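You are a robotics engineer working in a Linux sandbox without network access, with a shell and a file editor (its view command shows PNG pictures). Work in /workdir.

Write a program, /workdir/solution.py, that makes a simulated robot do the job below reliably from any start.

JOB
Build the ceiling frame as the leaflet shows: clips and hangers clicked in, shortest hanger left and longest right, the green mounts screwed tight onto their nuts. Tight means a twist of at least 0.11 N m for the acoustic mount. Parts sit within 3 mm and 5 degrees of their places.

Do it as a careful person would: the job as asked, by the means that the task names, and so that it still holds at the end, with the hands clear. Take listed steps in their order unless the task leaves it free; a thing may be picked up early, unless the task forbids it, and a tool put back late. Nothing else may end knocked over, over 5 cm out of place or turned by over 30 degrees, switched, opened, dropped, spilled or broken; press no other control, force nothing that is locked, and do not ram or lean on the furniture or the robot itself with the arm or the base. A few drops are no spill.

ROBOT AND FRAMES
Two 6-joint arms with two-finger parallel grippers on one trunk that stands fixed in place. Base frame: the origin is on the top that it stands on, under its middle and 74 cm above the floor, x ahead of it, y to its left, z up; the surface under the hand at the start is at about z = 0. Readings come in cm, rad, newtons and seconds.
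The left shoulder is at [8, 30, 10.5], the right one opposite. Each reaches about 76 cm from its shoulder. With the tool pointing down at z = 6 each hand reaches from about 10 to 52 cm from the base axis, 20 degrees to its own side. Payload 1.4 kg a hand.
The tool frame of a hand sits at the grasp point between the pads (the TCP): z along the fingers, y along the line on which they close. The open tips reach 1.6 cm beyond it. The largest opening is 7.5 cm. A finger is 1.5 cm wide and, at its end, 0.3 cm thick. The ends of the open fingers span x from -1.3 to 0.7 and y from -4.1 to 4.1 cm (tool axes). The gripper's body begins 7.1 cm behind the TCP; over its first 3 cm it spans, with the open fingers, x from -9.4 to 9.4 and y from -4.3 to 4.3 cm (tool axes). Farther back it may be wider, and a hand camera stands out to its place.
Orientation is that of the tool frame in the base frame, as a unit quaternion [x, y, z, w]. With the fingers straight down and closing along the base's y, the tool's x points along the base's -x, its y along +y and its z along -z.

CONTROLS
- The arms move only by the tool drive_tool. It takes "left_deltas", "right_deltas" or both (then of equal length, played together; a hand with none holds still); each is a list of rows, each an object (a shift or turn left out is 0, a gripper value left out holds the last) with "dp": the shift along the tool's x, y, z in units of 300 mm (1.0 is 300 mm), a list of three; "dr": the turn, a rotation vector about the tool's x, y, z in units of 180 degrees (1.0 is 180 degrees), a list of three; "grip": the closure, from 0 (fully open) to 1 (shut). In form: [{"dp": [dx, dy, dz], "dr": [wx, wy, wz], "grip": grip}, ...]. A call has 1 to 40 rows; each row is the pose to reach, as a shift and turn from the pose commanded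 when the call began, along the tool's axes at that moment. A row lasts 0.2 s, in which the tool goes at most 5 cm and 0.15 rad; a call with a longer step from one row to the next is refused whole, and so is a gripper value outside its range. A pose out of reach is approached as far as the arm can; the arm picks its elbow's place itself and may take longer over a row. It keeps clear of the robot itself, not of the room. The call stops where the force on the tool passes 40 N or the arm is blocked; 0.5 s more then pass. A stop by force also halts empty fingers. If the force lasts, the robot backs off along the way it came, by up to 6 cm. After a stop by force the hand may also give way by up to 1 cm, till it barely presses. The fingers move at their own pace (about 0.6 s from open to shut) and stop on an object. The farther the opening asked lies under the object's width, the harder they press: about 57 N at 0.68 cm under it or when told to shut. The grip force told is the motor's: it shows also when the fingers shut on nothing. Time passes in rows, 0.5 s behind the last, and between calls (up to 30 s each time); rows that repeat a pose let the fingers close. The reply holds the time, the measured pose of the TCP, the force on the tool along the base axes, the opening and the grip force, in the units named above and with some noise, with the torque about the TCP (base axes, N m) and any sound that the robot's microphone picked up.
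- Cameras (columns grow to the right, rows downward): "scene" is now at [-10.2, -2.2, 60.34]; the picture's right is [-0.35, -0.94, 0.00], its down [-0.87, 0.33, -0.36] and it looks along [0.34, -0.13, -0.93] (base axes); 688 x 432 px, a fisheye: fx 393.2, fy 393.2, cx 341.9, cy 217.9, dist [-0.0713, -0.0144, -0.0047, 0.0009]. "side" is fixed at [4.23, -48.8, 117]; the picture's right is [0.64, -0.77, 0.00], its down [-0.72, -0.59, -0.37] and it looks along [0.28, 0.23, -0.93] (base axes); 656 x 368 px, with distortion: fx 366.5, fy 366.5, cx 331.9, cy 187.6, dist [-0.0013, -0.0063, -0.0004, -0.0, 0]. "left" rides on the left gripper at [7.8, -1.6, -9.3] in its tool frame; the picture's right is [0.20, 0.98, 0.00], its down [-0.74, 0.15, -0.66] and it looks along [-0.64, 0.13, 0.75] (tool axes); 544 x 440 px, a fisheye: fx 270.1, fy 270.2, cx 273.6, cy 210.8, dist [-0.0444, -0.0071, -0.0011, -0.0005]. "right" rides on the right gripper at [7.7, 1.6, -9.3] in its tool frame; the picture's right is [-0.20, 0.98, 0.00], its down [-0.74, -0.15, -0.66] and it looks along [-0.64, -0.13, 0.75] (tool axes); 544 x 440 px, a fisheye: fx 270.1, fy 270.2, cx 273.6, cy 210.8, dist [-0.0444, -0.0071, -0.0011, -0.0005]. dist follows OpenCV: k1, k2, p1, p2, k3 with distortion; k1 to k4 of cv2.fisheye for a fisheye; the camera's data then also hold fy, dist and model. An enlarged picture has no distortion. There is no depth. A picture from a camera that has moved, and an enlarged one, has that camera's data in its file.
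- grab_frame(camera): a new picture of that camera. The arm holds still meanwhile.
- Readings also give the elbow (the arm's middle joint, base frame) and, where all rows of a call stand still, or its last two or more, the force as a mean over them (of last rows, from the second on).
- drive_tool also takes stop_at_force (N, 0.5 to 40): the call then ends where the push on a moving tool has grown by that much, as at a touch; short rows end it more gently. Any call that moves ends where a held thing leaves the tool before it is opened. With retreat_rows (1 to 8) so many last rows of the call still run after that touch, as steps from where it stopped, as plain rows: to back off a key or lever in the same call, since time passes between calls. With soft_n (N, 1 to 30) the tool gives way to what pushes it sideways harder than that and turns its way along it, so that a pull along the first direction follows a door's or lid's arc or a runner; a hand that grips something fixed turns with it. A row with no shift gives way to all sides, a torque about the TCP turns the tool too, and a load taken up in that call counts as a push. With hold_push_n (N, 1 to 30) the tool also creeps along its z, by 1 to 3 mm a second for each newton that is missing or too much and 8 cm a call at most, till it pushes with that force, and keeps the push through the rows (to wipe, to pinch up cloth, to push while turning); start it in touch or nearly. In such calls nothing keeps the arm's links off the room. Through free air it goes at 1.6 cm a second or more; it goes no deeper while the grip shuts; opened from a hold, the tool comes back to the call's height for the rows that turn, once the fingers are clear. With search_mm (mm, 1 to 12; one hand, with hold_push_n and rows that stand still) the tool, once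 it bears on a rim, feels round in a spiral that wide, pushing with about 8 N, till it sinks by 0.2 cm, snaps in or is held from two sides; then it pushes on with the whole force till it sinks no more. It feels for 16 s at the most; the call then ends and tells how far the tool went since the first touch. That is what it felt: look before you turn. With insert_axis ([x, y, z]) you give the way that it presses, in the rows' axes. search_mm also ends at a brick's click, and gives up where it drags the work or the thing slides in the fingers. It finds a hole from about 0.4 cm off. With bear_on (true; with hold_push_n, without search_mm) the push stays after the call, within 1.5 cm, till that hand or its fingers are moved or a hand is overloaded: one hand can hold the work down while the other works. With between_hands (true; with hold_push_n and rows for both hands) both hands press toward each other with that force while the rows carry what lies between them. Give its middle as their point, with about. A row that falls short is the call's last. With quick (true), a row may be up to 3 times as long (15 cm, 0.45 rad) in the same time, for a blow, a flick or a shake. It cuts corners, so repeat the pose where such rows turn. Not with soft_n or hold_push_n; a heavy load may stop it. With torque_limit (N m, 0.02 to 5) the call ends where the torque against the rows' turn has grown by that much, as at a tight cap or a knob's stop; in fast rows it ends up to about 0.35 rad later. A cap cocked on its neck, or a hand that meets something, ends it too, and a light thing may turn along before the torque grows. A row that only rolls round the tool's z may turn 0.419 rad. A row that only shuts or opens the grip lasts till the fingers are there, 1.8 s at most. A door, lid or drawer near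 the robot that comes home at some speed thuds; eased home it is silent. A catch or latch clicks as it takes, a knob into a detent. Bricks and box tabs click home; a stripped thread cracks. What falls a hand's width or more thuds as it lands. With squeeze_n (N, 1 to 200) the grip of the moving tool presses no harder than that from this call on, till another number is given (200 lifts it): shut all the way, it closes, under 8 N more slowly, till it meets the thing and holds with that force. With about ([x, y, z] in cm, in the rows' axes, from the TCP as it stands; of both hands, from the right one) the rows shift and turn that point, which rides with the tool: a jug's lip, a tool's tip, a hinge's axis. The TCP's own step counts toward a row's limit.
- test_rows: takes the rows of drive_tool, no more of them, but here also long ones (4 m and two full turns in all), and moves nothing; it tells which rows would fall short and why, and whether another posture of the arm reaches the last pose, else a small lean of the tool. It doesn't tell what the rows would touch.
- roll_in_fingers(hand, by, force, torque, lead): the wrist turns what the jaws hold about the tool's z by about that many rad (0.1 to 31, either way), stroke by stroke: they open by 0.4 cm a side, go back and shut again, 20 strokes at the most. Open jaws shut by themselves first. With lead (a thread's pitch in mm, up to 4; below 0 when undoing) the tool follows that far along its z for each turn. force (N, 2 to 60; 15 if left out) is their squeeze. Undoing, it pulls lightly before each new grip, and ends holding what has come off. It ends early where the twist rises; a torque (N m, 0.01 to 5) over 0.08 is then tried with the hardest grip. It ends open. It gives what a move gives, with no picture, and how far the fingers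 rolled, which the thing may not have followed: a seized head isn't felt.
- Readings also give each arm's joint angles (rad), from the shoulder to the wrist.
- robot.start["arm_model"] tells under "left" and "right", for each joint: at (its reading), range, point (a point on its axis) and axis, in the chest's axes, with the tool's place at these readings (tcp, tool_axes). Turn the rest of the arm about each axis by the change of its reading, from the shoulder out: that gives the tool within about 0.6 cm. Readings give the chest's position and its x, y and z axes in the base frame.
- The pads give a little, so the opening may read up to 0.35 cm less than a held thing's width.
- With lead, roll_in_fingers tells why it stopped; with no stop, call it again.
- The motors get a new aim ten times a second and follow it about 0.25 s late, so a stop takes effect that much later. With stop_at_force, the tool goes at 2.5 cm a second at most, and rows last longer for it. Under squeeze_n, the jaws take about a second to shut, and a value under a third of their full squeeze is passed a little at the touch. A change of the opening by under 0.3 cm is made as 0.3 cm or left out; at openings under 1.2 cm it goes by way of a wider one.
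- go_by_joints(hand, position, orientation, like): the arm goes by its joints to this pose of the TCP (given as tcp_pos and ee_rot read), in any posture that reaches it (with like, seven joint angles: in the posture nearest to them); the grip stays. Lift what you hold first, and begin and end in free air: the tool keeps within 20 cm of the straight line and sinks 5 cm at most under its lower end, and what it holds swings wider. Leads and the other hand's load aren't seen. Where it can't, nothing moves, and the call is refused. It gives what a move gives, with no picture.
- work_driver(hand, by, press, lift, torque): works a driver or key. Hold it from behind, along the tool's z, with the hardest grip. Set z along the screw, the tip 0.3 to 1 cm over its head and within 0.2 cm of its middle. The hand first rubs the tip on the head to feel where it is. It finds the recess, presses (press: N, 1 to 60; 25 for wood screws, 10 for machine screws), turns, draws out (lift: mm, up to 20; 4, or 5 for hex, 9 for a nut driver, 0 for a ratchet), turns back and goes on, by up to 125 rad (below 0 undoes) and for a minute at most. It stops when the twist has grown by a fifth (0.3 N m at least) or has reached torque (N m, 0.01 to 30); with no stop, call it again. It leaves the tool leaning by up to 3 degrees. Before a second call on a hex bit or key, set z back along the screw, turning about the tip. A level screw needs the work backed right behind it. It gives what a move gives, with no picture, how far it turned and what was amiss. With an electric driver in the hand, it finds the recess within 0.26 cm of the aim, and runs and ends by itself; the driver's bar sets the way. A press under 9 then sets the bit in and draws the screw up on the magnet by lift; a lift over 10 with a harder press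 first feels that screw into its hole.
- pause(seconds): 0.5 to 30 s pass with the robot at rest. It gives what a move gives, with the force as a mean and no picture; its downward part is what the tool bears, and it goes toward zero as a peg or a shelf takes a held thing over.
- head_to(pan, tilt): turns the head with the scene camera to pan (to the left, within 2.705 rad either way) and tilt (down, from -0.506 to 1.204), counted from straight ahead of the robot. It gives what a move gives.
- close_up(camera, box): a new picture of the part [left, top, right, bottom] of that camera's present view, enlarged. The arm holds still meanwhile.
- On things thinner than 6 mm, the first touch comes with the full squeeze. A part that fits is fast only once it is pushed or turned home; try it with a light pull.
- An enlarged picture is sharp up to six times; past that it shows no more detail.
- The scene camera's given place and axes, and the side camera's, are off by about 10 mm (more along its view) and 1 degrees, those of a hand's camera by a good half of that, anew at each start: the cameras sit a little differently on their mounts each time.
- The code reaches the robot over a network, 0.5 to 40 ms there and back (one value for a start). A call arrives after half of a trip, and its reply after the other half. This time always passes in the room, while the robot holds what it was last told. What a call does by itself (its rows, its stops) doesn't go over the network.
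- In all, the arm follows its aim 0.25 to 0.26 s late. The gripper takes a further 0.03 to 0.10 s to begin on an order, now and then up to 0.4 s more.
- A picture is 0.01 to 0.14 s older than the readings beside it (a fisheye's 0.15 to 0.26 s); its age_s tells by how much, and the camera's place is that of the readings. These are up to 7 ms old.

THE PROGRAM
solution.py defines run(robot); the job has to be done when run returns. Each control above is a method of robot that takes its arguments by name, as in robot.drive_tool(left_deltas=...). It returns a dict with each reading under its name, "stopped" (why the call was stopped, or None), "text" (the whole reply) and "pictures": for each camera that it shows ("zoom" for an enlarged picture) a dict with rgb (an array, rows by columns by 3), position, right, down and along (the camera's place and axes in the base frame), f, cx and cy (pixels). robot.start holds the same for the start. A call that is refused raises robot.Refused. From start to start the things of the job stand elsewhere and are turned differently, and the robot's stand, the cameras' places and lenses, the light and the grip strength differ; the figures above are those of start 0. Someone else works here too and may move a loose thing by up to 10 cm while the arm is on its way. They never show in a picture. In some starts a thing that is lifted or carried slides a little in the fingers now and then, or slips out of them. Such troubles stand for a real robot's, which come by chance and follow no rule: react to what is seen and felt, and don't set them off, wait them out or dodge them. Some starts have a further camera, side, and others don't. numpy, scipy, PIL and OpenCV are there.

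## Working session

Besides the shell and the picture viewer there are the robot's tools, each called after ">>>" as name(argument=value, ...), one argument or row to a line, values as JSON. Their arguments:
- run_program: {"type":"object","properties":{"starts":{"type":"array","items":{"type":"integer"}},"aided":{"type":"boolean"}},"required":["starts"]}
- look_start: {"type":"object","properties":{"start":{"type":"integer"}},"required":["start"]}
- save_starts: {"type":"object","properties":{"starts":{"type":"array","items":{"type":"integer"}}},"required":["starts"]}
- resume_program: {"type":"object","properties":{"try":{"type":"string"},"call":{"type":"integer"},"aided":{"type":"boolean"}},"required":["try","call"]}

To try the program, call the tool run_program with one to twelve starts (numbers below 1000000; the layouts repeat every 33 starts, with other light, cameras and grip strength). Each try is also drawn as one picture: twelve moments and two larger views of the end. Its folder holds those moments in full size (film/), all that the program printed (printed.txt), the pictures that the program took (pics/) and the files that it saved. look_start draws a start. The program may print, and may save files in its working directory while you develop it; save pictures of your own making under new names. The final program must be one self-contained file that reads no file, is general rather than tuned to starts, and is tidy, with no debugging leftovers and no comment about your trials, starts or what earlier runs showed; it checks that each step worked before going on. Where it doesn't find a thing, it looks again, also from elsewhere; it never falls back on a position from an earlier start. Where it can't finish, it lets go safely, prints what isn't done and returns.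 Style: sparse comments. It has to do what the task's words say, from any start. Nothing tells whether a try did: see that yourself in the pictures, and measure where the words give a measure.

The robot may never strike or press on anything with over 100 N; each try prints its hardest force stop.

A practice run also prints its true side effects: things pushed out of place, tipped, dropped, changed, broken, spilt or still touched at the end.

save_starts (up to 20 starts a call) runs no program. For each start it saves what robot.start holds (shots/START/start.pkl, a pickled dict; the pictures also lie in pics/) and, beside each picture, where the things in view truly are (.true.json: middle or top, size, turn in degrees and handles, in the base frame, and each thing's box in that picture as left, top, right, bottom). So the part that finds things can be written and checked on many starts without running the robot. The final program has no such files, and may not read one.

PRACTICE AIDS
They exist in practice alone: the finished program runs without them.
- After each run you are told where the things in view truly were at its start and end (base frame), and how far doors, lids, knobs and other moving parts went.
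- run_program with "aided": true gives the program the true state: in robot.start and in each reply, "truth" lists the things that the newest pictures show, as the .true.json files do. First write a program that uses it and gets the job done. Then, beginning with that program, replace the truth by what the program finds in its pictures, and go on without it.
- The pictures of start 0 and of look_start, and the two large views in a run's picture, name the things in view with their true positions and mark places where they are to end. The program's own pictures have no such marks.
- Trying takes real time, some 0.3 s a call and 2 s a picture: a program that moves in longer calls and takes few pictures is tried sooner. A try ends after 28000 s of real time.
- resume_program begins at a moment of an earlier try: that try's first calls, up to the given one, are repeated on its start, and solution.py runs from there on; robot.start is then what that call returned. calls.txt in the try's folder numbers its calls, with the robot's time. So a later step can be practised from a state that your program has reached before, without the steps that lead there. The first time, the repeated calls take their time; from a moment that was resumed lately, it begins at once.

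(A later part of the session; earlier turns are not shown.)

```bash
cd /workdir && cat src/00_geometry.py src/10_models.py
```

```text
"""Builds the ceiling frame: channels, clips, hangers and mounts, in the leaflet's order.

Lengths are in cm. Poses are 4x4 matrices; twists are (shift, rotation vector).
"""
import itertools

import cv2
import numpy as np
from scipy.spatial.transform import Rotation

DEG = np.pi / 180


class Trouble(Exception):
    """A step did not work."""


class Blocked(Trouble):
    """The hand has met something on its way."""


class Lost(Trouble):
    """A part is no longer where it was known to be."""

    def __init__(self, part):
        super().__init__(f'the {part.kind.name} is gone')
        part.lost = True


# ---------------------------------------------------------------- geometry

def shift(x=0.0, y=0.0, z=0.0):
    T = np.eye(4)
    T[:3, 3] = x, y, z
    return T


def turn(axis, angle):
    """Rotation about x, y or z by an angle, or by an array of angles."""
    i = 'xyz'.index(axis)
    j, k = (i + 1) % 3, (i + 2) % 3
    T = np.zeros(np.shape(angle) + (4, 4))
    T[..., i, i] = T[..., 3, 3] = 1
    T[..., j, j] = T[..., k, k] = np.cos(angle)
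    T[..., k, j] = np.sin(angle)
    T[..., j, k] = -T[..., k, j]
    return T


def inv(T):
    out = np.zeros_like(T)
    out[..., :3, :3] = np.swapaxes(T[..., :3, :3], -1, -2)
    out[..., :3, 3:] = -out[..., :3, :3] @ T[..., :3, 3:]
    out[..., 3, 3] = 1
    return out


def apply(T, points):
    return np.asarray(points) @ np.swapaxes(T[..., :3, :3], -1, -2) + T[..., None, :3, 3]


def twist(x):
    x = np.asarray(x, float)
    T = np.zeros(x.shape[:-1] + (4, 4))
    T[..., :3, :3] = Rotation.from_rotvec(x[..., 3:]).as_matrix()
    T[..., :3, 3] = x[..., :3]
    T[..., 3, 3] = 1
    return T


def untwist(T):
    return np.concatenate([T[..., :3, 3], Rotation.from_matrix(T[..., :3, :3]).as_rotvec()], -1)


def adjoint(T):
    """Takes a small twist in the frame T to the frame that T is given in."""
    R = T[:3, :3]
    return np.block([[R, np.cross(T[:3, 3], R.T).T], [np.zeros((3, 3)), R]])


def moved(cov, T):
    A = adjoint(T)
    return A @ cov @ A.T


def spread(shifts, degrees):
    """Covariance of a twist."""
    return np.diag(np.r_[np.broadcast_to(shifts, 3), np.broadcast_to(degrees, 3) * DEG] ** 2)


def gap(A, B):
    """Distance and angle (degrees) between two poses."""
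    x = untwist(inv(A) @ B)
    return np.linalg.norm(x[..., :3], axis=-1), np.linalg.norm(x[..., 3:], axis=-1) / DEG


def heading(T):
    return np.arctan2(T[1, 0] - T[0, 1], T[0, 0] + T[1, 1])


def flat(x, y, yaw):
    return shift(x, y) @ turn('z', yaw)


def rectangle(x0, x1, y0, y1, z, inset=0.0):
    x0, x1 = min(x0, x1) + inset, max(x0, x1) - inset
    y0, y1 = min(y0, y1) + inset, max(y0, y1) - inset
    return np.array([(x0, y0, z), (x1, y0, z), (x1, y1, z), (x0, y1, z)])


def circle(r, z, n=24):
    a = np.arange(n) * 2 * np.pi / n
    return np.c_[r * np.cos(a), r * np.sin(a), np.full(n, z)]


def box(x0, x1, y0, y1, z0, z1):
    return np.array([rectangle(x0, x1, y0, y1, z0), rectangle(x0, x1, y0, y1, z1)])


def cylinder(r, z0, z1, n=24):
    return np.array([circle(r, z0, n), circle(r, z1, n)])


class Shape:
    """A body made of convex solids, each a stack of rings of corners; telltale weighs what sets it apart."""

    def __init__(self, solids, telltale=lambda x, y, z: np.isfinite(x)):
        self.solids, self.telltale = solids, telltale
        starts, ends, faces1, faces2, planes = [], [], [], [], []
        for S in solids:
            rings, n, _ = S.shape
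            nxt = np.roll(S, -1, 1)
            sides = np.cross(nxt[1:] - S[:-1], S[1:] - nxt[:-1]).reshape(-1, 3)
            caps = [np.cross(S[i] - S[i].mean(0), nxt[i] - S[i].mean(0)).sum(0) for i in (0, -1)]
            normals = np.vstack([sides, caps])
            at = np.vstack([S[:-1].reshape(-1, 3), S[0, 0], S[-1, 0]])
            normals /= np.linalg.norm(normals, axis=1, keepdims=True)
            normals *= np.sign(((at - S.mean((0, 1))) * normals).sum(1))[:, None]
            planes.append(np.c_[normals, (normals * at).sum(1)])
            sides = normals[:-2].reshape(rings - 1, n, 3)
            bands = np.concatenate([np.tile(normals[-2], (1, n, 1)), sides, np.tile(normals[-1], (1, n, 1))])
            starts += [S, S[:-1]]
            ends += [nxt, S[1:]]
            faces1 += [bands[:-1], sides]
            faces2 += [bands[1:], np.roll(sides, 1, 1)]
        self.starts, self.ends, self.faces1, self.faces2 = (
            np.vstack([a.reshape(-1, 3) for a in group]) for group in (starts, ends, faces1, faces2))
        self.smooth = (self.faces1 * self.faces2).sum(1) > 0.93
        self.planes = np.vstack(planes)
        self.first = np.cumsum([0] + [len(p) for p in planes[:-1]])
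        self.low, self.high = self.starts.min(0), self.starts.max(0)
        self.middle = (self.low + self.high) / 2
        self.radius = np.linalg.norm(self.high - self.middle)
        past1, past2, outside = (self.distance((self.starts + self.ends) / 2 + 0.01 * (a * self.faces1 + b * self.faces2))
                                 for a, b in ((1, -1), (-1, 1), (1, 1)))
        self.seam = (np.minimum(past1, past2) < 0) & (outside > 0) & ~self.smooth

    def emphasis(self, points):
        """Weights that give the telltale points up to half of the say."""
        marks = self.telltale(*points.T)
        return np.where(marks, marks * np.clip((marks == 0).sum() / (marks.sum() + 1), 1, 10), 1)

    def placed(self, T):
        return [apply(T, S) for S in self.solids]

    def distance(self, points):
        """No more than the distance from each point to the body; below 0 inside it."""
        return np.maximum.reduceat(points @ self.planes[:, :3].T - self.planes[:, 3], self.first, -1).min(-1)

    def hides(self, eye, points, slack=0.0):
        """Which points lie behind the body, grown by slack, as seen from eye."""
        rays = points - eye
        length = np.linalg.norm(rays, axis=1)
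        hidden = np.linalg.norm(np.cross(rays, self.middle - eye), axis=1) < (self.radius + slack) * length
        if hidden.any():
            rate = (self.planes[:, :3] @ rays[hidden].T).astype('f4') + np.float32(1e-9)
            t = (self.planes[:, 3:] - self.planes[:, :3] @ eye[:, None] + slack - 0.004).astype('f4') / rate
            enter = np.maximum.reduceat(np.where(rate < 0, t, 0), self.first)
            leave = np.minimum.reduceat(np.where(rate < 0, 9, t), self.first)
            hidden[hidden] = (enter < np.minimum(leave, 1 - 0.03 / length[hidden])).any(0)
        return hidden

    def edge_points(self, eye, step):
        """Edge numbers and fractions along them of points that face eye, about step rad apart."""
        sight = eye - (self.starts + self.ends) / 2
        far = np.linalg.norm(sight, axis=1)
        sight /= far[:, None]
        c1, c2 = (self.faces1 * sight).sum(1), (self.faces2 * sight).sum(1)
        shown = np.where(self.smooth, c1 * c2 < 0, np.maximum(c1, c2) > 0.05) & ~self.seam
        n = np.linalg.norm(np.cross(self.ends - self.starts, sight), axis=1) / far / step
        n = np.where(shown & (n > 0.3), np.clip(n, 1, 150), 0).astype(int)
        edge = np.repeat(np.arange(len(n)), n)
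        return edge, (np.arange(len(edge)) - np.repeat(np.cumsum(n) - n, n) + 0.5) / n[edge]

    def at(self, edge, fraction):
        return self.starts[edge] + fraction[:, None] * (self.ends[edge] - self.starts[edge])
# ---------------------------------------------------------------- the things

SIDES = (1, -1)
ROWS = (10.5, 0.0, -10.5)
COLUMNS = (7.2, -7.2)
UPRIGHT, DOWN = np.eye(4), turn('y', np.pi)


def jig_shape():
    def block(x0, x1, y0, y1, top):
        return np.array([rectangle(x0, x1, y0, y1, 1.2), rectangle(x0, x1, y0, y1, top - 0.3),
                         rectangle(x0, x1, y0, y1, top, 0.3)])

    def pocket(end, top):
        return Shape([block(end, end + 1.34, -3.71, 3.71, top)]
                     + [block(end - 1.26, end, 2.41 * s, 3.71 * s, top) for s in SIDES])

    solids = [box(-13.5, 13.5, -17, 17, 0, 1.2)]
    for s in SIDES:
        for y in ROWS:
            solids += pocket(11.56, 4.1).placed(flat(0, y, (1 - s) * np.pi / 2))
        for x in COLUMNS:
            solids += pocket(15.06, 2.3).placed(flat(x, 0, s * np.pi / 2))
        solids += [cylinder(0.37, 1.2, 1.22, 16) + [12.3 * s, 15.8 * t, 0] for t in SIDES]
    return Shape(solids)


def channel_shape(length, tabs):
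    a = length / 2
    solids = [box(-a, a, -2.35, 2.35, 0, 0.08)]
    for s in SIDES:
        solids += [box(-a, a, 2.27 * s, 2.35 * s, 0.08, 1.72), box(-a, a, 1.75 * s, 2.35 * s, 1.72, 1.8)]
        if tabs:
            solids.append(np.array([rectangle(x * s, 1.68 * s, -1.2, 1.2, z)
                                    for x, z in ((1.35, 0.08), (1.35, 0.45), (1.6, 0.75))]))
    return Shape(solids, lambda x, y, z: (np.abs(x) > a - 0.01) | (np.abs(y) < 1.3))


def clip_shape(ribs):
    solids = [box(-2.7, 2.7, -2.11, 2.11, 2.84, 3.07), cylinder(0.36, 3.07, 3.09, 16)]
    solids += [box(-2.23, 2.23, 1.14 * s, 1.52 * s, 3.07, 3.12) for s in SIDES if ribs]
    for s in SIDES:
        solids.append(box(2.45 * s, 2.7 * s, -2.11, 2.11, 1.19, 2.84))
        solids.append(np.array([rectangle(2.45 * s, 2.7 * s, -y, y, z, inset)
                                for y, z, inset in ((1.47, 0, 0.1), (1.7, 0.4, 0), (1.7, 1.19, 0))]))
    return Shape(solids)


def hanger_shape(length):
    return Shape([np.array([rectangle(-1.3, 1.3, -1.7, 1.7, 0, 0.36), rectangle(-1.3, 1.3, -1.7, 1.7, 0.4)]),
                  box(-1.3, 1.3, 1.46, 1.7, 0.4, 2.82), box(-1.3, 1.3, -1.46, -1.7, 0.4, 2.82),
                  box(-1.3, 1.3, -1.7, 1.7, 2.82, 3.08), cylinder(0.575, 3.08, 3.58, 6),
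                  cylinder(0.575, length - 1.57, length - 1.07, 6),
                  np.array([circle(0.27, 3.58), circle(0.27, length - 0.12), circle(0.19, length)])],
                 lambda x, y, z: (z > 4) * (1 + ((z > length - 0.13) | (np.hypot(x, y) > 0.4))))


def mount_shape():
    return Shape([cylinder(1.58, 0, 0.3), cylinder(1.45, 0.3, 2.6), cylinder(1.9, 2.6, 2.9),
                  cylinder(0.38, 2.9, 2.92, 16)])


def finger_shape(opening):
    def ring(z, thick, side):
        u = (1.6 - z) / 6.4
        back, inner = -0.7 - 5.8 * u, -0.05 + 0.36 * u
        corners = ((0.6, inner), (back, inner), (back, (inner + thick) / 2), (0.6, thick))
        return [(x, side * (opening / 2 + y), z) for x, y in corners]

    levels = ((1.6, 0.27), (-1.02, 0.736), (-4.8, 2.33))
    return Shape([np.array([ring(*a, s), ring(*b, s)]) for s in SIDES for a, b in zip(levels, levels[1:])])


def hand_balls(opening, side):
    """The gripper and its camera as balls (x, y, z, radius) in the tool frame."""
    finger = [(0.45, 1.45, 0.16), (-0.6, 1.45, 0.16), (0.35, 0.4, 0.27), (-1.55, 0.4, 0.25), (0.25, -1, 0.4),
              (-1.3, -1, 0.35), (-2.7, -1, 0.3), (-0.2, -2.8, 0.8), (-2.2, -2.8, 0.65), (-4.1, -2.8, 0.5),
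              (-0.6, -5, 1.25), (-3.2, -5, 1.0), (-5.9, -5, 0.8), (-8.3, -5.8, 1.0)]
    return np.array([(x, s * (opening / 2 + r), z, r) for x, z, r in finger for s in SIDES]
                    + [(x, y, -8.6, 2.0) for x in (-1.2, -7.6) for y in (-3.2, 0, 3.2)]
                    + [(-4.4, 0, -12, 3.6), (3.5, -0.8 * side, -12.5, 1.6), (8.4, -1.7 * side, -9.8, 2.3)])


class Grasp:
    """A tool pose in a part's frame. A final one serves to fit the part, a rough one only to shift it."""

    def __init__(self, pose, width, final, price):
        self.pose, self.width, self.final, self.price = pose, width, final, price
        self.rough = price >= 2


def pinches(point, width, headings, leans, depth, final=(), price=0.0, cants=(0,), tilt=UPRIGHT):
    """Grasps with the middle of the fingertips depth past point; a positive lean lowers the camera."""
    return [Grasp(shift(*point) @ inv(tilt) @ turn('z', h * DEG) @ turn('x', cant * DEG) @ turn('y', -lean * DEG)
                  @ DOWN @ shift(z=depth - 1.6), width, lean in final, price + abs(cant) / 20)
            for h in headings for lean in leans for cant in cants]


class Kind:
    """A sort of part. Its odd rests and grasps are for when it has fallen; least is the score of a true sighting."""

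    def __init__(self, name, shape, least, entry, symmetry, tilts, grasps, spans, odd_tilts=(), odd_grasps=(),
                 boxes=None):
        self.name, self.shape, self.least, self.entry, self.spans = name, shape, least, entry, spans
        self.alike = turn('z', np.arange(symmetry) * 2 * np.pi / symmetry)
        self.rests = [self.rest(tilt) for tilt in tilts]
        self.all_rests = self.rests + [self.rest(tilt) for tilt in odd_tilts]
        self.grasps, self.all_grasps = grasps, grasps + list(odd_grasps)
        self.boxes = np.array(boxes or [(shape.low, shape.high)], float)
        self.family, self.detailed = [self], shape
        balls = []
        for low, high in self.boxes:
            r = min((high - low).min() / 2, 1.0)
            grid = [np.linspace(a + r, b - r, int(np.ceil((b - a - 2 * r) / 2.5)) + 1) for a, b in zip(low, high)]
            balls += [(*p, r) for p in itertools.product(*grid)]
        self.balls = np.array(balls)

    def rest(self, tilt):
        """The pose in which the part, turned so, lies on the table with its middle over the origin."""
        middle = apply(tilt, [self.shape.middle])[0]
        return shift(-middle[0], -middle[1], -apply(tilt, self.shape.starts)[:, 2].min()) @ tilt

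    def jolt(self, random, far):
        """A random turn about the part's middle that moves its ends by about far."""
        half = self.shape.high - self.shape.middle
        angles = np.minimum(far / np.sqrt(half @ half - half ** 2), 0.45) * random.normal(size=3)
        return shift(*self.shape.middle) @ twist(np.r_[0, 0, 0, angles]) @ shift(*-self.shape.middle)


def channel_kind(name, length):
    grasps = []
    for lean, s in itertools.product(range(-24, 41, 8), SIDES):
        height, way = 0.7 + 0.6 * abs(np.sin(lean * DEG)), ([90 - 90 * s], [lean], 0)
        for x in (0, 3, -3, 6, -6):
            grasps += pinches((x - 0.9 * s, 0, height), 4.7, *way, final=[lean], price=abs(x) / 4)
        for x, y in itertools.product((3.5, -3.5), (2.05, -2.05)):
            grasps += pinches((x - 0.9 * s, y, height + 0.1), 0.6, *way, price=2)
    spans = [(shift(x, 0, 1.1), 4.7) for x in range(-9, 10, 3)]
    return Kind(name, channel_shape(length, length < 25), 0.42, 1.1, 2, [UPRIGHT], grasps, spans)


def clip_kind():
    grasps = pinches((0, 0, 2.1), 5.4, (90, 270), range(-36, 55, 6), 0.5, final=range(-30, 43))
    grasps += pinches((0, 0, 2.95), 4.2, (0, 180), range(-36, 61, 6), 0.7)
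    grasps += pinches((0, 0, 2.4), 5.4, (70, 90, 110, 250, 270, 290), (40, 46, 52), 0.5, price=2, cants=CANTS)
    odd = pinches((0, 0, 1.8), 5.4, (90, 270), range(60, 320, 8), 0.5, price=0.3)
    for s in SIDES:
        odd += pinches((2.57 * s, 0, 1.7), 4.2, (0, 180), range(0, 360, 8), 0.5, price=0.5)
    spans = [(shift(0, y, z) @ turn('z', np.pi / 2), 5.4) for y in (-1.2, 0, 1.2) for z in (1.2, 2.3)]
    spans += [(shift(x, 0, z), 4.2) for x, z in ((0, 2.95), (1.5, 2.95), (2.57, 2.6), (2.57, 1.6))]
    return Kind('clip', clip_shape(False), 0.44, 2.9, 2, [UPRIGHT], grasps, spans,
                [DOWN, turn('x', np.pi / 2), turn('y', np.pi / 2)], odd)


def hanger_kind(name, length, droop, hold, width):
    lying, on_wall = turn('y', (90 + droop) * DEG), turn('y', (90 + 1.45 * droop) * DEG) @ turn('z', np.pi / 2)
    grasps = pinches((0, 0, length - 1.3), 1.0, (0, 180), range(-30, 43, 6), 0.6, final=range(-30, 43))
    grasps += pinches((0, 0, hold), width, (0, 180), range(52, 141, 8), 0.4)
    grasps += pinches((-0.4, 0, 1.8), 3.4, (0, 180), range(-24, 49, 8), 0.4, price=2, tilt=lying)
    grasps += pinches((-0.9, 0, 1.6), 4.0, [h for h in range(0, 360, 30) if h % 180], range(16, 49, 8), 0.4,
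                      price=3, tilt=lying)
    odd = pinches((0, 0, hold), width, (60, 90, 120, 240, 270, 300), range(4, 141, 8), 0.4, price=0.3)
    odd += pinches((0, 0, 1.7), 3.4, (0, 180), range(48, 313, 12), 0.4, price=0.6)
    odd += pinches((0, 0, 2.9), 2.6, (90, 270), [*range(48, 133, 12), *range(228, 313, 12)], 0.4, price=0.6)
    boxes = [((-1.3, -1.7, 0), (1.3, 1.7, 3.1)), ((-0.5, -0.5, 3.1), (0.5, 0.5, length))]
    spans = [(shift(z=z), 3.4) for z in (1, 2.2)] + [(shift(z=z) @ turn('z', np.pi / 2), 2.6) for z in (0.3, 2.9)]
    spans += [(shift(z=z) @ turn('z', a * DEG), 0.6) for z in (4.6, length - 2.5) for a in range(0, 180, 45)]
    return Kind(name, hanger_shape(length), 0.34, 1.75, 2, [lying, UPRIGHT], grasps, spans, [on_wall], odd, boxes)


def mount_kind():
    grasps = pinches((0, 0, 2.75), 3.8, range(0, 360, 15), range(0, 57, 8), 0.8, final=range(41))
    grasps += pinches((0, 0, 2.5), 3.8, range(0, 360, 8), (46, 52), 0.7, price=2, cants=CANTS)
    odd = pinches((0, 0, 2.75), 3.8, (0, 180), [*range(64, 137, 8), *range(-136, -23, 8)], 0.6, price=0.3)
    odd += pinches((0, 0, 0.15), 3.16, range(0, 360, 15), range(-180, -123, 8), 0.6, price=0.3)
    odd += pinches((0, 0, 0.15), 3.16, range(0, 360, 15), (132, 140, 148), 0.6, price=0.3)
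    spans = [(shift(z=z), width) for z, width in ((0.15, 3.16), (1.4, 2.9), (2.75, 3.8))]
    spans += [(shift(0.7, 0, 1.45) @ turn('x', np.pi / 2), 2.9)]
    return Kind('mount', mount_shape(), 0.42, 1.0, 24, [UPRIGHT], grasps, spans, [DOWN, turn('y', 83 * DEG)], odd)


CANTS = (0, 20, -20)
CHANNELS = LONG, SHORT = channel_kind('long channel', 30), channel_kind('short channel', 23)
CLIP, MOUNT = clip_kind(), mount_kind()
HANGERS = [hanger_kind('short hanger', 7.5, 0, 6.2, 1.0), hanger_kind('medium hanger', 9.5, 0, 8.2, 1.0),
           hanger_kind('long hanger', 11.5, 6, 7.0, 0.58)]
CLIP.detailed = clip_shape(True)
LONG.family = SHORT.family = CHANNELS
HANGERS[0].family = HANGERS[1].family = HANGERS[2].family = HANGERS
JIG = jig_shape()
LEAFLET = Shape([box(0, 0.3, -21.15, 21.15, 0, 30.2)])

# The head's pole and the arms' bases as boxes, and the balls round a hand that the robot keeps off them
STAND = [(shift(), (-4.4, -4.4, 0), (4.4, 4.4, 7.4), 0),
         (shift(0.6, 0, 9) @ turn('y', -20 * DEG), (-2, -2.1, 0), (2, 2.1, 60), 0),
         *[(shift(6, 30 * s), (-3.5, -y, 0), (3.5, y, z), 0) for s in SIDES for y, z in ((10.9, 7), (3.5, 13.3))]]
GUARD = np.array([(-3.95, 0, -7.15, 7.4), (8.3, -1.85, -11.3, 2), (-0.35, 3.5, -0.5, 2), (-0.35, -3.5, -0.5, 2)])

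# The places in the jig's frame, step by step
STEPS = [[(LONG, shift(x, 0, 1.2) @ turn('z', np.pi / 2)) for x in COLUMNS],
         [(SHORT, shift(0, y, 3.0)) for y in ROWS],
         [(CLIP, shift(x, y, 1.9) @ turn('z', np.pi / 2)) for x in COLUMNS for y in ROWS],
         *[[(kind, shift(0, y, 3.08))] for kind, y in zip(HANGERS, ROWS)],
         [(MOUNT, shift(0, y, 2.01 + kind.shape.high[2])) for kind, y in zip(HANGERS, ROWS)]]
```

```bash
cd /workdir && cat src/20_vision.py src/30_kinematics.py
```

```text
# ---------------------------------------------------------------- vision

class View:
    """An undistorted picture. Poses here are those of a body in the camera's frame."""

    def __init__(self, picture):
        self.rgb = picture['rgb']
        self.f = picture['f']
        self.centre = np.array([picture['cx'], picture['cy']])
        self.given = camera_pose(picture)
        self.log = cv2.GaussianBlur(np.log(self.rgb.astype('f4') + 25), (0, 0), 0.8)
        self.edges = self.field = None

    def pixels(self, Q):
        return Q[..., :2] / np.maximum(Q[..., 2:], 0.1) * self.f + self.centre

    def inside(self, uv, margin=3):
        return ((uv > margin) & (uv < np.array(self.rgb.shape[1::-1]) - 1 - margin)).all(-1)

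    def on_plane(self, camera, uv, z):
        rays = np.c_[(uv - self.centre) / self.f, np.ones(len(uv))] @ camera[:3, :3].T
        return camera[:2, 3] + rays[:, :2] * ((z - camera[2, 3]) / np.minimum(rays[:, 2:], -1e-3))

    def edge_pixels(self):
        """Pixels on edges, and the direction across each."""
        if self.edges is None:
            gx, gy = slopes(self.log)
            a, b, c = (gx * gx).sum(2), (gy * gy).sum(2), (gx * gy).sum(2)
            angle = 0.5 * np.arctan2(2 * c, a - b)
            size = 1000 * np.sqrt(0.5 * (a + b + np.hypot(a - b, 2 * c)))
            found = cv2.Canny((size * np.cos(angle)).astype('i2'), (size * np.sin(angle)).astype('i2'),
                              50, 90, L2gradient=True)
            v, u = np.nonzero(found)
            self.edges = np.c_[u, v], angle[v, u]
        return self.edges

    def distances(self):
        if self.field is None:
            uv, angle = self.edge_pixels()
            self.field = edge_distances(uv[:, ::-1], angle, self.rgb.shape[:2])
        return self.field

    def disregard(self, shape, T):
        """Forgets the edge pixels that lie along a body's edges."""
        _, known, across = self.outline(shape, T, step=1.5)
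        far = edge_distances(np.round(known[:, ::-1]).astype(int), np.arctan2(across[:, 1], across[:, 0]),
                             self.rgb.shape[:2])
        uv, angle = self.edge_pixels()
        keep = far[sector_of(angle), uv[:, 1], uv[:, 0]] > 2.5
        self.edges, self.field = (uv[keep], angle[keep]), None

    def beside(self, cover):
        """Which pixels lie neither on nor behind bodies."""
        mask = np.zeros(self.rgb.shape[:2], 'u1')
        for shape, T, _ in cover:
            for solid in shape.placed(T):
                corners = self.pixels(solid.reshape(-1, 3)).clip(-9999, 9999).astype('i4')
                if solid[..., 2].min() > 1:
                    cv2.fillConvexPoly(mask, cv2.convexHull(corners), 1)
        return cv2.dilate(mask, np.ones((5, 5))) == 0

    def blank(self, cover):
        uv, angle = self.edge_pixels()
        keep = self.beside(cover)[uv[:, 1], uv[:, 0]]
        self.edges, self.field = (uv[keep], angle[keep]), None

    def novelty(self, earlier):
        """How much of an edge each pixel is on that an earlier picture from the same place does not have."""
        u, v = np.meshgrid(*map(np.arange, self.rgb.shape[1::-1]))
        rays = np.dstack([u - self.centre[0], v - self.centre[1], np.full(u.shape, self.f)])
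        at = earlier.pixels(rays @ self.given[:3, :3].T @ earlier.given[:3, :3]).astype('f4')
        was = cv2.remap(earlier.log, at[..., 0], at[..., 1], cv2.INTER_LINEAR, borderMode=cv2.BORDER_REPLICATE)
        old, new = (np.linalg.norm(np.dstack(slopes(image)), axis=2) for image in (was, self.log))
        return np.clip(new - 1.5 * cv2.dilate(old, None) - 0.04, 0, 0.3)

    def outline(self, shape, T, cover=(), step=6):
        """The body's visible edge points, their pixels and the picture's direction across them."""
        edge, fraction = shape.edge_points(inv(T)[:3, 3], step / self.f)
        Q = apply(T, shape.at(edge, fraction))
        keep = (Q[:, 2] > 1) & self.inside(self.pixels(Q))
        for other, place, slack in list(cover) + [(shape, T, 0)]:
            back = inv(place)
            keep[keep] = ~other.hides(back[:3, 3], apply(back, Q[keep]), slack)
        edge, fraction = edge[keep], fraction[keep]
        uv = self.pixels(Q[keep])
        along = self.pixels(apply(T, shape.at(edge, fraction + 1e-3))) - uv
        along /= np.linalg.norm(along, axis=1, keepdims=True) + 1e-12
        return shape.at(edge, fraction), uv, along[:, ::-1] * [1, -1]

    def hits(self, shape, T, cover):
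        """For the body's visible edge points, a quarter of a cm apart, whether a remembered edge runs there."""
        _, uv, across = self.outline(shape, T, cover, 0.25 * self.f / T[2, 3])
        u, v = np.round(uv).astype(int).T
        return self.distances()[sector_of(np.arctan2(across[:, 1], across[:, 0])), v, u] < 2.5

    def crossings(self, uv, across, reach):
        """Offsets and weights of the strongest edges along short lines through uv."""
        steps = np.arange(-reach - 2, reach + 3)
        profile = 0
        for side in (-2, 0, 2):
            at = ((uv + side * across[:, ::-1] * [1, -1])[:, None] + steps[:, None] * across[:, None]).astype('f4')
            profile += cv2.remap(self.log, at[..., 0], at[..., 1], cv2.INTER_LINEAR,
                                 borderMode=cv2.BORDER_REPLICATE) / 3
        slope = np.linalg.norm(profile[:, 2:] - profile[:, :-2], axis=2)
        a, b, c = slope[:, :-2], slope[:, 1:-1], slope[:, 2:]
        strength = np.where((b >= a) & (b > c), b, 0)
        offset = steps[2:-2] + 0.5 * (a - c) / np.minimum(a - 2 * b + c, -1e-6)
        best = np.argsort(-strength, 1)[:, :6]
        strength = np.take_along_axis(strength, best, 1)
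        return np.take_along_axis(offset, best, 1), (strength / (strength + 0.08)) ** 2

    def fit(self, shape, prior, cov, cover=(), start=None, reach=8):
        """Draws the body's edges onto the picture's, given its likely pose and the spread of that."""
        T = prior if start is None else start
        stiffness = np.linalg.inv(cov)
        for reach in (reach, max(reach // 2, 4), 3):
            points, uv, across = self.outline(shape, T, cover)
            if len(points) < 12:
                return Fit(prior, np.zeros((6, 6)))
            offsets, strengths = self.crossings(uv, across, reach)
            for width in np.geomspace(reach / 2, max(reach / 6, 0.8), 6):
                Q = apply(T, points)
                errors = offsets - ((self.pixels(Q) - uv) * across).sum(1)[:, None]
                votes = strengths * np.exp(-0.5 * (errors / width) ** 2)
                total = votes.sum(1)
                weight = total / (total + 0.15) * np.minimum(2 * total, 1)
                error = (votes * errors).sum(1) / (total + 1e-9)
                g = np.c_[across, -(across * Q[:, :2]).sum(1) / Q[:, 2]] * (self.f / Q[:, 2:]) @ T[:3, :3]
                J = np.c_[g, np.cross(points, g)]
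                weighted = J.T * weight / max(1.2, width) ** 2
                away = untwist(inv(prior) @ T)
                T = T @ twist(np.linalg.solve(weighted @ J + stiffness, weighted @ error - stiffness @ away))
        marks = shape.telltale(*points.T)
        return Fit(T, weighted @ J, len(points), np.average(weight, weights=shape.emphasis(points)),
                   np.average(weight, weights=(marks == 0) + 1e-3), marks @ (weight - 0.25),
                   np.sqrt(away @ stiffness @ away))

    def search(self, shape, prior, cov, cover=(), seed=0):
        """Tries many poses round the likely one and keeps that whose edges lie best."""
        points, _, across = self.outline(shape, prior, cover)
        if len(points) < 12:
            return prior
        random = np.random.default_rng(seed)
        some = np.argsort(random.random(len(points)) / shape.emphasis(points))[:200]
        points, emphasis = points[some].astype('f4'), shape.emphasis(points[some])
        sector = sector_of(np.arctan2(across[some, 1], across[some, 0]))
        root = np.linalg.cholesky(cov).T
        tries = random.normal(size=(2000, 6))
        for width, keep, jitter in ((8, 80, .4), (6, 50, .25), (4, 30, .15), (3, 20, .08), (2, 1, 0)):
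            uv = self.pixels(apply((prior @ twist(tries @ root)).astype('f4'), points))
            u, v = np.clip(uv + 0.5, 0, np.array(self.rgb.shape[1::-1]) - 1).astype(int).transpose(2, 0, 1)
            score = np.where(self.inside(uv, 0), np.exp(-self.distances()[sector, v, u] / width), 0.25)
            score = score @ emphasis / emphasis.sum()
            tries = tries[np.argsort(0.002 * (tries ** 2).sum(1) - score)[:keep]]
            tries = np.vstack([tries, np.repeat(tries, 800 // keep, 0)
                               + jitter * random.normal(size=(800 // keep * keep, 6))])
        return prior @ twist(tries[0] @ root)

    def locate(self, shape, prior, cov, cover=(), searches=2):
        starts = [prior] + [self.search(shape, prior, cov, cover, seed) for seed in range(searches)]
        fits = [self.fit(shape, prior, cov, cover, start) for start in starts]
        return max(fits, key=lambda fit: fit.score - 0.002 * fit.surprise ** 2)


class Fit:
    """How well the picture bears out all edge points (score), the plain ones, and the telltale ones (proof)."""

    def __init__(self, pose, information, count=0, score=0.0, plain=0.0, proof=0.0, surprise=0.0):
        self.pose, self.information, self.count = pose, information, count
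        self.score, self.plain, self.proof, self.surprise = score, plain, proof, surprise
        self.world = None


def camera_pose(picture):
    U, _, V = np.linalg.svd(np.stack([picture['right'], picture['down'], picture['along']], 1))
    T = shift(*picture['position'])
    T[:3, :3] = U @ V
    return T


def slopes(image):
    return [cv2.Sobel(image, cv2.CV_32F, d, 1 - d) / 4 for d in (1, 0)]


def sector_of(angle):
    return np.round(angle / np.pi * 12).astype(int) % 12


def edge_distances(cells, angle, size):
    """For each of twelve directions, the distance from each cell to an edge that runs so."""
    layers = []
    for k in range(12):
        near = np.abs((angle - k * np.pi / 12 + np.pi / 2) % np.pi - np.pi / 2) < 14 * DEG
        empty = np.ones(size, 'u1')
        empty[tuple(cells[near].T)] = 0
        layers.append(np.minimum(cv2.distanceTransform(empty, cv2.DIST_L2, 3), 99))
    return np.array(layers)


class Scan:
    """Slides the outlines of bodies, as seen from above, over a picture of the table."""
    CELL = 0.25

    def __init__(self, view, camera, area):
        self.view, self.camera = view, camera
        self.corner = np.array(area[::2], float)
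        self.size = ((np.array(area[1::2]) - self.corner) / self.CELL).astype(int)
        self.levels = {}

    def level(self, z):
        if z not in self.levels:
            uv, angle = self.view.edge_pixels()
            at = self.view.on_plane(self.camera, uv, z)
            along = self.view.on_plane(self.camera, uv + np.c_[-np.sin(angle), np.cos(angle)], z) - at
            cells = np.round((at - self.corner) / self.CELL).astype(int)
            keep = ((cells >= 0) & (cells < self.size)).all(1)
            far = edge_distances(cells[keep], np.arctan2(along[keep, 1], along[keep, 0]), self.size)
            near = np.exp(-0.5 * (far * self.CELL / 0.3) ** 2)
            self.levels[z] = near * (1 - 0.5 * np.roll(near, 6, 0))
        return self.levels[z]

    def best(self, shape, yaws, count):
        """The scores and poses of the likeliest spots for a shape that stands over the origin."""
        eye = np.array([0, 0, 300.0])
        edge, fraction = shape.edge_points(eye, shape.radius / 8 / 300)
        points, along = shape.at(edge, fraction), (shape.ends - shape.starts)[edge]
        keep = ~shape.hides(eye, points) & (np.abs(along[:, 2]) < 0.3 * np.linalg.norm(along, axis=1))
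        some = np.random.default_rng(0).permutation(np.flatnonzero(keep))[:90]
        points, direction = points[some], np.arctan2(along[some, 1], along[some, 0])
        layers = [self.level(round(z / 0.3) * 0.3) for z in points[:, 2]]
        best, best_yaw = np.zeros(self.size, 'f4'), np.zeros(self.size, 'f4')
        for yaw in yaws:
            total = np.zeros(self.size, 'f4')
            cells = np.round(apply(turn('z', yaw), points)[:, :2] / self.CELL).astype(int)
            for (i, j), layer, sector in zip(cells, layers, sector_of(direction + yaw)):
                total[max(-i, 0):-i if i > 0 else None, max(-j, 0):-j if j > 0 else None] += layer[
                    sector, max(i, 0):i if i < 0 else None, max(j, 0):j if j < 0 else None]
            best_yaw[total > best] = yaw
            best = np.maximum(best, total)
        peaks = np.argwhere((best >= cv2.dilate(best, np.ones((11, 11)))) & (best > 0.25 * len(points)))
        peaks = sorted(map(tuple, peaks), key=lambda cell: -best[cell])[:count]
        return [(best[cell] / len(points), flat(*(self.corner + np.array(cell) * self.CELL), best_yaw[cell]))
                for cell in peaks]


class Slider:
    """Slides a shape, turned any way, through the space round a point, over the edges of several pictures."""
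    CELL, RIM = 0.2, 50

    def __init__(self, looks, shape, around):
        self.shape, self.layers = shape, []
        for look in looks:
            back = inv(look.camera)
            scale = look.view.f / apply(back, [around])[0, 2] * self.CELL
            uv, angle = look.view.edge_pixels()
            far = edge_distances(np.round(uv[:, ::-1] / scale).astype(int) + self.RIM, angle,
                                 (np.array(look.view.rgb.shape[:2]) / scale).astype(int) + 2 * self.RIM + 2)
            near = [np.exp(-0.5 * (far * self.CELL / width) ** 2) for width in (0.35, 0.2)]
            near = [layer - cv2.GaussianBlur(layer.mean(0), (0, 0), 3) - 0.15 for layer in near]
            self.layers.append((look.view, back, scale, near))

    def best(self, pose, shifts, fine):
        """The best score among shifts of a pose, and the pose shifted so."""
        total, middle = np.zeros(len(shifts)), apply(pose, [self.shape.middle])
        for view, back, scale, near in self.layers:
            _, uv, across = view.outline(self.shape, back @ pose, step=2.5 * scale)
            moves = (view.pixels(apply(back, middle + shifts)) - view.pixels(apply(back, middle))) / scale
            moves = np.round(moves).astype(int).clip(1 - self.RIM, self.RIM - 1)
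            reach = np.abs(moves).max() + 1
            windows = np.lib.stride_tricks.sliding_window_view(near[fine], (2 * reach + 1,) * 2, (1, 2))
            u, v = np.round(uv / scale).astype(int).T + self.RIM - reach
            scores = cv2.dilate(windows[sector_of(np.arctan2(across[:, 1], across[:, 0])), v, u].sum(0), None)
            total += scores[moves[:, 1] + reach, moves[:, 0] + reach]
        return total.max(), shift(*shifts[total.argmax()]) @ pose
# ---------------------------------------------------------------- kinematics

JOINT_AXES = 'zyyyxz'
LINKS = [shift(2, 0, 10.5), shift(z=26.4), shift(z=25.22), shift(z=7.41), shift(), shift(4.39, 0, 16.62)]
LOW = np.array([-2.5, -1.53, 0.1, -1.29, -1.53, -2.055])
HIGH = np.array([2.5, 2.05, 2.8, 1.776, 1.53, 2.055])
STIFFNESS = np.array([80, 80, 80, 10, 10, 10.0])  # N m / rad


def chain(base, q):
    """The frame behind each joint, and last the tool's."""
    frames, T = [], base
    for i, axis in enumerate(JOINT_AXES):
        frames.append(T @ turn(axis, q[..., i]))
        T = frames[-1] @ LINKS[i]
    return frames + [T]


def joints(base, tool):
    """Joint angles for tool poses; the elbow's angle is 0 where they are too far."""
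    W = inv(base) @ tool @ inv(LINKS[5])
    x, y, z = np.moveaxis(W[..., :3, 3], -1, 0)
    swing = np.arctan2(y, x)
    W = turn('z', -swing) @ W
    pitch = np.arctan2(W[..., 0, 2], W[..., 2, 2]) % (2 * np.pi)
    lean = -np.arcsin(np.clip(W[..., 1, 2], -1, 1))
    roll = np.arctan2(W[..., 1, 0], W[..., 1, 1])
    out, up = np.hypot(x, y) - 2 - 7.41 * np.sin(pitch), z - 10.5 - 7.41 * np.cos(pitch)
    elbow = np.arccos(np.clip((out ** 2 + up ** 2 - 26.4 ** 2 - 25.22 ** 2) / (2 * 26.4 * 25.22), -1, 1))
    shoulder = np.arctan2(out, up) - np.arctan2(25.22 * np.sin(elbow), 26.4 + 25.22 * np.cos(elbow))
    return np.stack([swing, shoulder, elbow, pitch - shoulder - elbow, lean, roll], -1)


def room_in_joints(q):
    return np.minimum(q - LOW, HIGH - q).min(-1)


def gravity_torques(q):
    frames = chain(np.eye(4), q)
    at = [T[..., :3, 3] for T in frames]
    weights = [(1, 1.4, (at[1] + at[2]) / 2), (2, 1.0, (at[2] + at[3]) / 2), (3, 0.45, at[4]),
               (5, 0.9, apply(frames[6], [[-3, 0, -10]])[..., 0, :])]
    return np.stack([
        sum((frames[j][..., :3, 'xyz'.index(axis)] * np.cross(where - at[j], [0, 0, -0.0981 * mass])).sum(-1)
            for last, mass, where in weights if last >= j)
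        for j, axis in enumerate(JOINT_AXES)], -1)


class Calibration:
    """Learns, from where a camera finds itself to be, how it differs from what is read."""

    def __init__(self, model, mean, sigma, noise):
        self.model, self.noise = model, noise
        self.mean, self.stiffness = np.array(mean, float), np.diag(np.asarray(sigma, float) ** -2)
        self.values, self.cov = self.mean.copy(), np.linalg.inv(self.stiffness)
        self.readings, self.poses, self.roots = [], [], []

    def slopes(self, readings):
        poses = self.model(self.values, readings)
        steps = 1e-5 * np.eye(len(self.values))
        return poses, np.stack([untwist(inv(poses) @ self.model(self.values + s, readings)) / 1e-5 for s in steps], -1)

    def predict(self, reading):
        """The camera's pose, and the covariance of that in its own frame."""
        poses, J = self.slopes(reading[None])
        return poses[0], J[0] @ self.cov @ J[0].T + self.noise

    def fix(self, which, mean, information):
        self.mean[which] = self.values[which] = mean
        self.stiffness[which, which] = information
        self.update()

    def add(self, reading, pose, information):
        information = np.linalg.solve(np.eye(6) + information @ self.noise, information)
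        size, axes = np.linalg.eigh((information + information.T) / 2)
        self.readings.append(reading)
        self.poses.append(pose)
        self.roots.append((axes * np.sqrt(np.maximum(size, 0))).T)
        self.update()

    def update(self):
        self.cov = np.linalg.inv(self.stiffness)
        readings, seen, roots = np.array(self.readings), np.array(self.poses), np.array(self.roots)
        for _ in range(2 if self.poses else 0):
            poses, J = self.slopes(readings)
            error = (roots @ untwist(inv(poses) @ seen)[..., None])[..., 0]
            trust = 1 / (1 + (error ** 2).sum(1) / 25) if len(seen) > 8 else np.ones(len(seen))
            J = roots @ J
            self.cov = np.linalg.inv(np.einsum('n,nia,nib->ab', trust, J, J) + self.stiffness)
            self.values += self.cov @ (np.einsum('n,nia,ni->a', trust, J, error)
                                       - self.stiffness @ (self.values - self.mean))
```

```bash
cd /workdir && cat src/40_arm.py
```

```text
# ---------------------------------------------------------------- the robot

class Link:
    """Passes calls on to the robot and keeps its last readings."""

    def __init__(self, robot):
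        self.robot = robot
        self.start = self.readings = robot.start
        self.snaps = 0

    def __call__(self, name, **arguments):
        try:
            reply = getattr(self.robot, name)(**arguments)
        except self.robot.Refused as refusal:
            raise Trouble(f'{name} was refused: {refusal}')
        if 'left_tcp_pos' in reply:
            self.readings = reply
        self.snaps += 'snap' in reply['text']
        return reply

    def picture(self, camera, points, least, most=170):
        """An enlarged picture that takes in points (camera frame), 2 * least to 2 * most pixels wide."""
        lens = self.start['pictures'][camera]
        points = np.array(points, float)
        off = np.linalg.norm(points[:, :2], axis=1, keepdims=True) + 1e-9
        angle = np.arctan2(off, points[:, 2:])
        size = np.array(lens['rgb'].shape[1::-1])
        uv = points[:, :2] / off * lens['f'] * angle * (1 - 0.05 * angle ** 2) + [lens['cx'], lens['cy']]
        shown = ((uv > 0) & (uv < size)).all(1)
        uv = uv[shown] if shown.any() else uv.clip(0, size)
        low, high = uv.min(0), uv.max(0)
        half = int(np.clip((high - low).max() / 2 + 12, least, most))
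        u, v = map(int, np.clip((low + high) / 2, half, size - half))
        reply = self('close_up', camera=camera, box=[u - half, v - half, u + half, v + half])
        return View(reply['pictures']['zoom'])


class Look:
    """A picture, with what is known of where its camera was and of what rides in front of it."""

    def __init__(self, view, calibration, reading, riders=()):
        self.view, self.calibration, self.reading = view, calibration, reading
        self.riders = list(riders)
        self.camera, self.cov = calibration.predict(reading)

    def cover(self, bodies):
        return self.riders + [(shape, inv(self.camera) @ pose, 0.1) for shape, pose in bodies]

    def sees(self, points, bodies=()):
        """Which points are in the picture and not covered."""
        Q = apply(inv(self.camera), points)
        free = (Q[:, 2] > 1) & self.view.inside(self.view.pixels(Q))
        for other, place, slack in self.cover(bodies):
            free[free] = ~other.hides(inv(place)[:3, 3], apply(inv(place), Q[free]), slack)
        return free

    def find(self, shape, pose, doubt, bodies=(), searches=1):
        prior = inv(self.camera) @ pose
        own = moved(self.cov, inv(prior))
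        fit = self.view.locate(shape, prior, doubt + own, self.cover(bodies), searches)
        blame = own @ np.linalg.solve(doubt + own, untwist(inv(prior) @ fit.pose))
        fit.world = self.camera @ fit.pose @ twist(-blame)
        return fit

    def doubt_after(self, fit, doubt):
        own = moved(self.cov, inv(fit.pose))
        return np.linalg.inv(np.linalg.inv(doubt) + np.linalg.solve(np.eye(6) + fit.information @ own, fit.information))

    def learn(self, fit, pose, doubt):
        A = adjoint(inv(fit.pose))
        information = np.linalg.solve(np.eye(6) + fit.information @ doubt, fit.information)
        self.calibration.add(self.reading, pose @ inv(fit.pose), A.T @ information @ A)
        self.camera, self.cov = self.calibration.predict(self.reading)

    def seen(self, fit):
        """The body's pose as this camera's arm has to aim at it."""
        return self.camera @ fit.pose


class Head:
    def __init__(self, link):
        self.link = link
        sigma = np.r_[1, 1, 1.5, np.full(3, DEG), np.full(3, 0.3), np.full(3, 0.2 * DEG)]
        self.calibration = Calibration(lambda v, given: twist(v[6:]) @ given @ twist(v[:6]),
                                       np.zeros(12), sigma, spread(0.05, 0.05))

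    def look_at(self, x, y, half=150):
        tilt = min(1.2, np.arctan2(62, np.hypot(x + 8, y)))
        self.link('head_to', pan=float(np.arctan2(y, x + 8)), tilt=float(tilt))
        view = self.link.picture('scene', [[0, 0, 1]], half, half)
        self.look = Look(view, self.calibration, view.given)
        return self.look

    def zoom(self, points):
        view = self.link.picture('scene', apply(inv(self.look.camera), points), 40)
        return Look(view, self.calibration, view.given)


class Arm:
    def __init__(self, link, name):
        self.link, self.name = link, name
        self.side = 1 if name == 'left' else -1
        self.base = shift(6, 30 * self.side)
        self.mount = inv(self.read_tool()) @ camera_pose(link.start['pictures'][name])
        self.held = None
        self.ready = False
        self.failed = []
        # base shift and tilt, joint offsets, joint sag per N m, camera shift and turn
        mean = np.r_[0, 0, 0, np.r_[0, -0.6, 0, np.zeros(6), 0, 0.05, 0, 0.5, 1.0, 0] * DEG, np.zeros(6)]
        sigma = np.r_[1.5, 1.5, 0.6, np.r_[0.6, 0.6, 1.5, np.full(6, 2.2), 0.01, 0.06, 0.1, 0.3, 0.5, 0.5] * DEG,
                      0.45, 0.45, 0.9, np.full(3, 0.5 * DEG)]
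        self.calibration = Calibration(self.camera_model, mean, sigma, spread(0.12, 0.25))

    def read(self, what):
        return self.link.readings[f'{self.name}_{what}']

    def read_tool(self):
        T = shift(*self.read('tcp_pos'))
        T[:3, :3] = Rotation.from_quat(self.read('ee_rot')).as_matrix()
        return T

    def q(self):
        return joints(self.base, self.read_tool())

    def frames(self, q, values=None):
        """Where the links truly are at the read angles q."""
        v = self.calibration.values if values is None else values
        return chain(self.base @ twist(v[:6]), q + v[6:12] + v[12:18] * gravity_torques(q))

    def camera_model(self, values, q):
        return self.frames(q, values)[-1] @ self.mount @ twist(values[18:])

    def tool(self):
        return self.frames(self.q())[-1]

    def eye(self):
        """The camera's true pose in the tool frame."""
        return self.mount @ twist(self.calibration.values[18:])

    def solve(self, tool):
        """The read angles at which the tool truly has this pose."""
        v = self.calibration.values
        q = joints(self.base @ twist(v[:6]), tool) - v[6:12]
        return q - v[12:18] * gravity_torques(q)

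    def reluctance(self, tools):
        """A price on tool poses like those in which something has gone wrong."""
        return sum(2.0 * (np.abs(tools - tool) < [0.15, 0.15, 0.15, 1.5]).all((-1, -2)) for tool in self.failed)

    def drive(self, poses, opening=None, origin=None, **options):
        """Plays read poses as rows, counted from origin or else from where the tool is read to be."""
        origin = self.read_tool() if origin is None else origin
        for first in range(0, len(poses), 40):
            steps = untwist(inv(origin) @ poses[first:first + 40])
            rows = [{'dp': (x[:3] / 30).tolist(), 'dr': (x[3:] / np.pi).tolist()} for x in steps]
            if opening is not None:
                rows[0]['grip'] = float(np.clip(1 - opening / 7.5, 0, 1))
            reply = self.link('drive_tool', **{f'{self.name}_deltas': rows}, **options)
            if self.held and self.read('grip_width') < max(0.4 * self.held.width, 0.2):
                raise Lost(self.release())
            if reply['stopped']:
                break
            origin = poses[first:first + 40][-1]
        return reply

    def follow(self, path, step=4.0, opening=None, **options):
        """Moves through read joint angles, step cm a row at most."""
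        poses = chain(self.base, between(path, 0.01))[-1]
        distance, angle = gap(poses[:-1], poses[1:])
        run = np.r_[0, np.cumsum(np.maximum(distance / step, angle / min(7.0, 2.5 * step)))]
        marks = np.linspace(0, run[-1], int(run[-1]) + 2)[1:]
        marks = np.r_[marks[:-1], marks[-1] - 0.3 * marks[0], marks[-1]] if run[-1] > 1 else marks
        q = np.stack([np.interp(marks, run, column) for column in between(path, 0.01).T], 1)
        return self.drive(chain(self.base, q)[-1], opening, **options)

    def go(self, tool, step=1.5, opening=None, **options):
        """Goes straight toward a true pose."""
        here, aim = self.read_tool(), chain(self.base, self.solve(tool))[-1]
        distance, angle = gap(here, aim)
        rows = int(max(distance / step, angle / (3 * step))) + 1
        fractions = np.r_[np.arange(1, rows + 1) / rows, 1]
        return self.drive(here @ twist(np.outer(fractions, untwist(inv(here) @ aim))), opening, **options)

    def reach(self, tool, step=1.5, within=0.1):
        """Goes to a true pose and corrects what the soft joints leave; tells whether it got there."""
        for _ in range(4):
            reply = self.go(tool, step)
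            if self.ease() or reply['stopped']:
                raise Blocked(f'the {self.name} hand has met something')
            off = np.linalg.norm((self.tool() - tool)[:3, 3] * (1, 1, 0.5))
            if off < within or 'out of reach' in reply['text']:
                break
        return off < within + 0.15

    def trace(self, tools, opening=None, **options):
        """Plays true poses as rows."""
        return self.drive(chain(self.base, self.solve(np.array(tools)))[-1], opening, **options)

    def push(self, q, before, after):
        """Changes the downward force of the tool, which rests at q, by straining the soft joints."""
        frames = chain(self.base, q)
        levers = [T[:3, 'xyz'.index(axis)] @ np.cross(frames[6][:3, 3] - T[:3, 3], (0, 0, -0.01))
                  for T, axis in zip(frames, JOINT_AXES)]
        forces = np.r_[np.linspace(before, after, int(abs(after - before) / 2) + 2), after]
        poses = chain(self.base, q + np.outer(forces, levers / STIFFNESS))[-1]
        return self.drive(poses[1:], origin=poses[0])

    def ease(self):
        """Takes back a push or pull that the tool is left with; tells whether there was one."""
        force = self.read('wrist_force')[2]
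        if abs(force) > 7:
            self.push(self.q(), force, 0)
        return abs(force) > 7

    def feel_down(self, most):
        """Lowers the tool till it no longer follows, and eases off; tells whether it met something."""
        top, lag = self.read('tcp_pos')[2], 0
        while lag < 0.7 and top - self.read('tcp_pos')[2] < most:
            before = self.read_tool()
            self.drive(np.array([shift(z=-0.3) @ before] * 2))
            sunk = before[2, 3] - self.read('tcp_pos')[2]
            lag = lag + 0.3 - sunk if sunk < 0.15 else 0
        if lag >= 0.7:
            self.drive(np.array([shift(z=lag) @ self.read_tool()] * 2))
        return lag >= 0.7

    def feel_round(self, goal):
        """Feels for a hole, pushing straight down."""
        self.drive(np.array([self.read_tool()] * 2), hold_push_n=8, search_mm=4, insert_axis=(-goal[2, :3]).tolist())
        self.ease()

    def release(self):
        part, self.held = self.held, None
        part.pose, part.in_hand = self.tool() @ part.in_hand, None
        return part

    def grip(self, opening, **options):
        self.drive(np.array([self.read_tool()] * 2), opening, **options)
        return self.read('grip_width')

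    def look(self, points, least=100):
        """A picture of points, given as the arm would aim at them."""
        view = self.link.picture(self.name, apply(inv(self.tool() @ self.eye()), points), least, 200)
        riders = [(finger_shape(self.read('grip_width')), inv(self.eye()), 0.08),
                  (Shape([box(-9.4, 1, -6, 6, -9, -6.3)]), inv(self.eye()), 0)]
        return Look(view, self.calibration, joints(self.base, view.given @ inv(self.mount)), riders)

    def has_in_view(self, part):
        camera = self.tool() @ self.eye()
        x, y, z = apply(inv(camera), part.corners()).T
        sight = camera[:3, 3] - part.middle()
        return ((np.abs(x) < 0.9 * z) & (y > -0.8 * z) & (y < 0.15 * z)).all() and np.linalg.norm(sight) < 1.5 * sight[2]

    def find_fingers(self, earlier):
        """Measures the camera's place on the hand; it counts once two pictures agree."""
        view = self.link.picture(self.name, apply(inv(self.mount), [(0, 4, 2), (0, -4, 2), (0, 0, -2)]), 110)
        prior = spread((0.45, 0.45, 0.9), 0.5)
        fit = view.locate(finger_shape(self.read('grip_width')), inv(self.mount), moved(prior, self.mount), (), 4)
        if fit.score > 0.3:
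            for other in earlier:
                if gap(fit.pose, other)[0] < 0.08:
                    A = adjoint(inv(fit.pose))
                    mean = (untwist(inv(fit.pose @ self.mount)) + untwist(inv(other @ self.mount))) / 2
                    self.calibration.fix(slice(18, 24), mean, np.linalg.inv(prior) + A.T @ fit.information @ A)
                    return True
            earlier.append(fit.pose)
        return False

    def balls(self, q, opening, held=None):
        """Middles and radii of balls that fill the arm from its elbow on, and what it holds."""
        frames = self.frames(q)
        hand = hand_balls(opening, self.side)
        if held:
            hand = np.vstack([hand, held.balls_in_hand()])
        elbow, wrist, end = (frames[i][..., None, :3, 3] for i in (2, 3, 4))
        links = [elbow + (wrist - elbow) * t for t in (0, 0.25, 0.5, 0.75, 1)] + [end]
        return np.concatenate(links + [apply(frames[-1], hand[:, :3])], -2), np.r_[np.full(6, 4.5), hand[:, 3]]

    def silhouette(self):
        frames = self.frames(self.q())
        solids = Shape([cylinder(6, 0, 16, 8)]).placed(self.base)
        for i, length in ((1, 26.4), (2, 25.2), (3, 7.4), (5, 17)):
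            solids += Shape([cylinder(5.5, -4, length + 2, 8)]).placed(frames[i])
        return Shape(solids + Shape([box(0, 10, -3.5, 3.5, -14, -8)]).placed(frames[6]))


def between(path, step):
    pieces = [np.linspace(a, b, int(np.abs(b - a).max() / step) + 2)[1:] for a, b in zip(path[:-1], path[1:])]
    return np.vstack([path[0]] + pieces)
```

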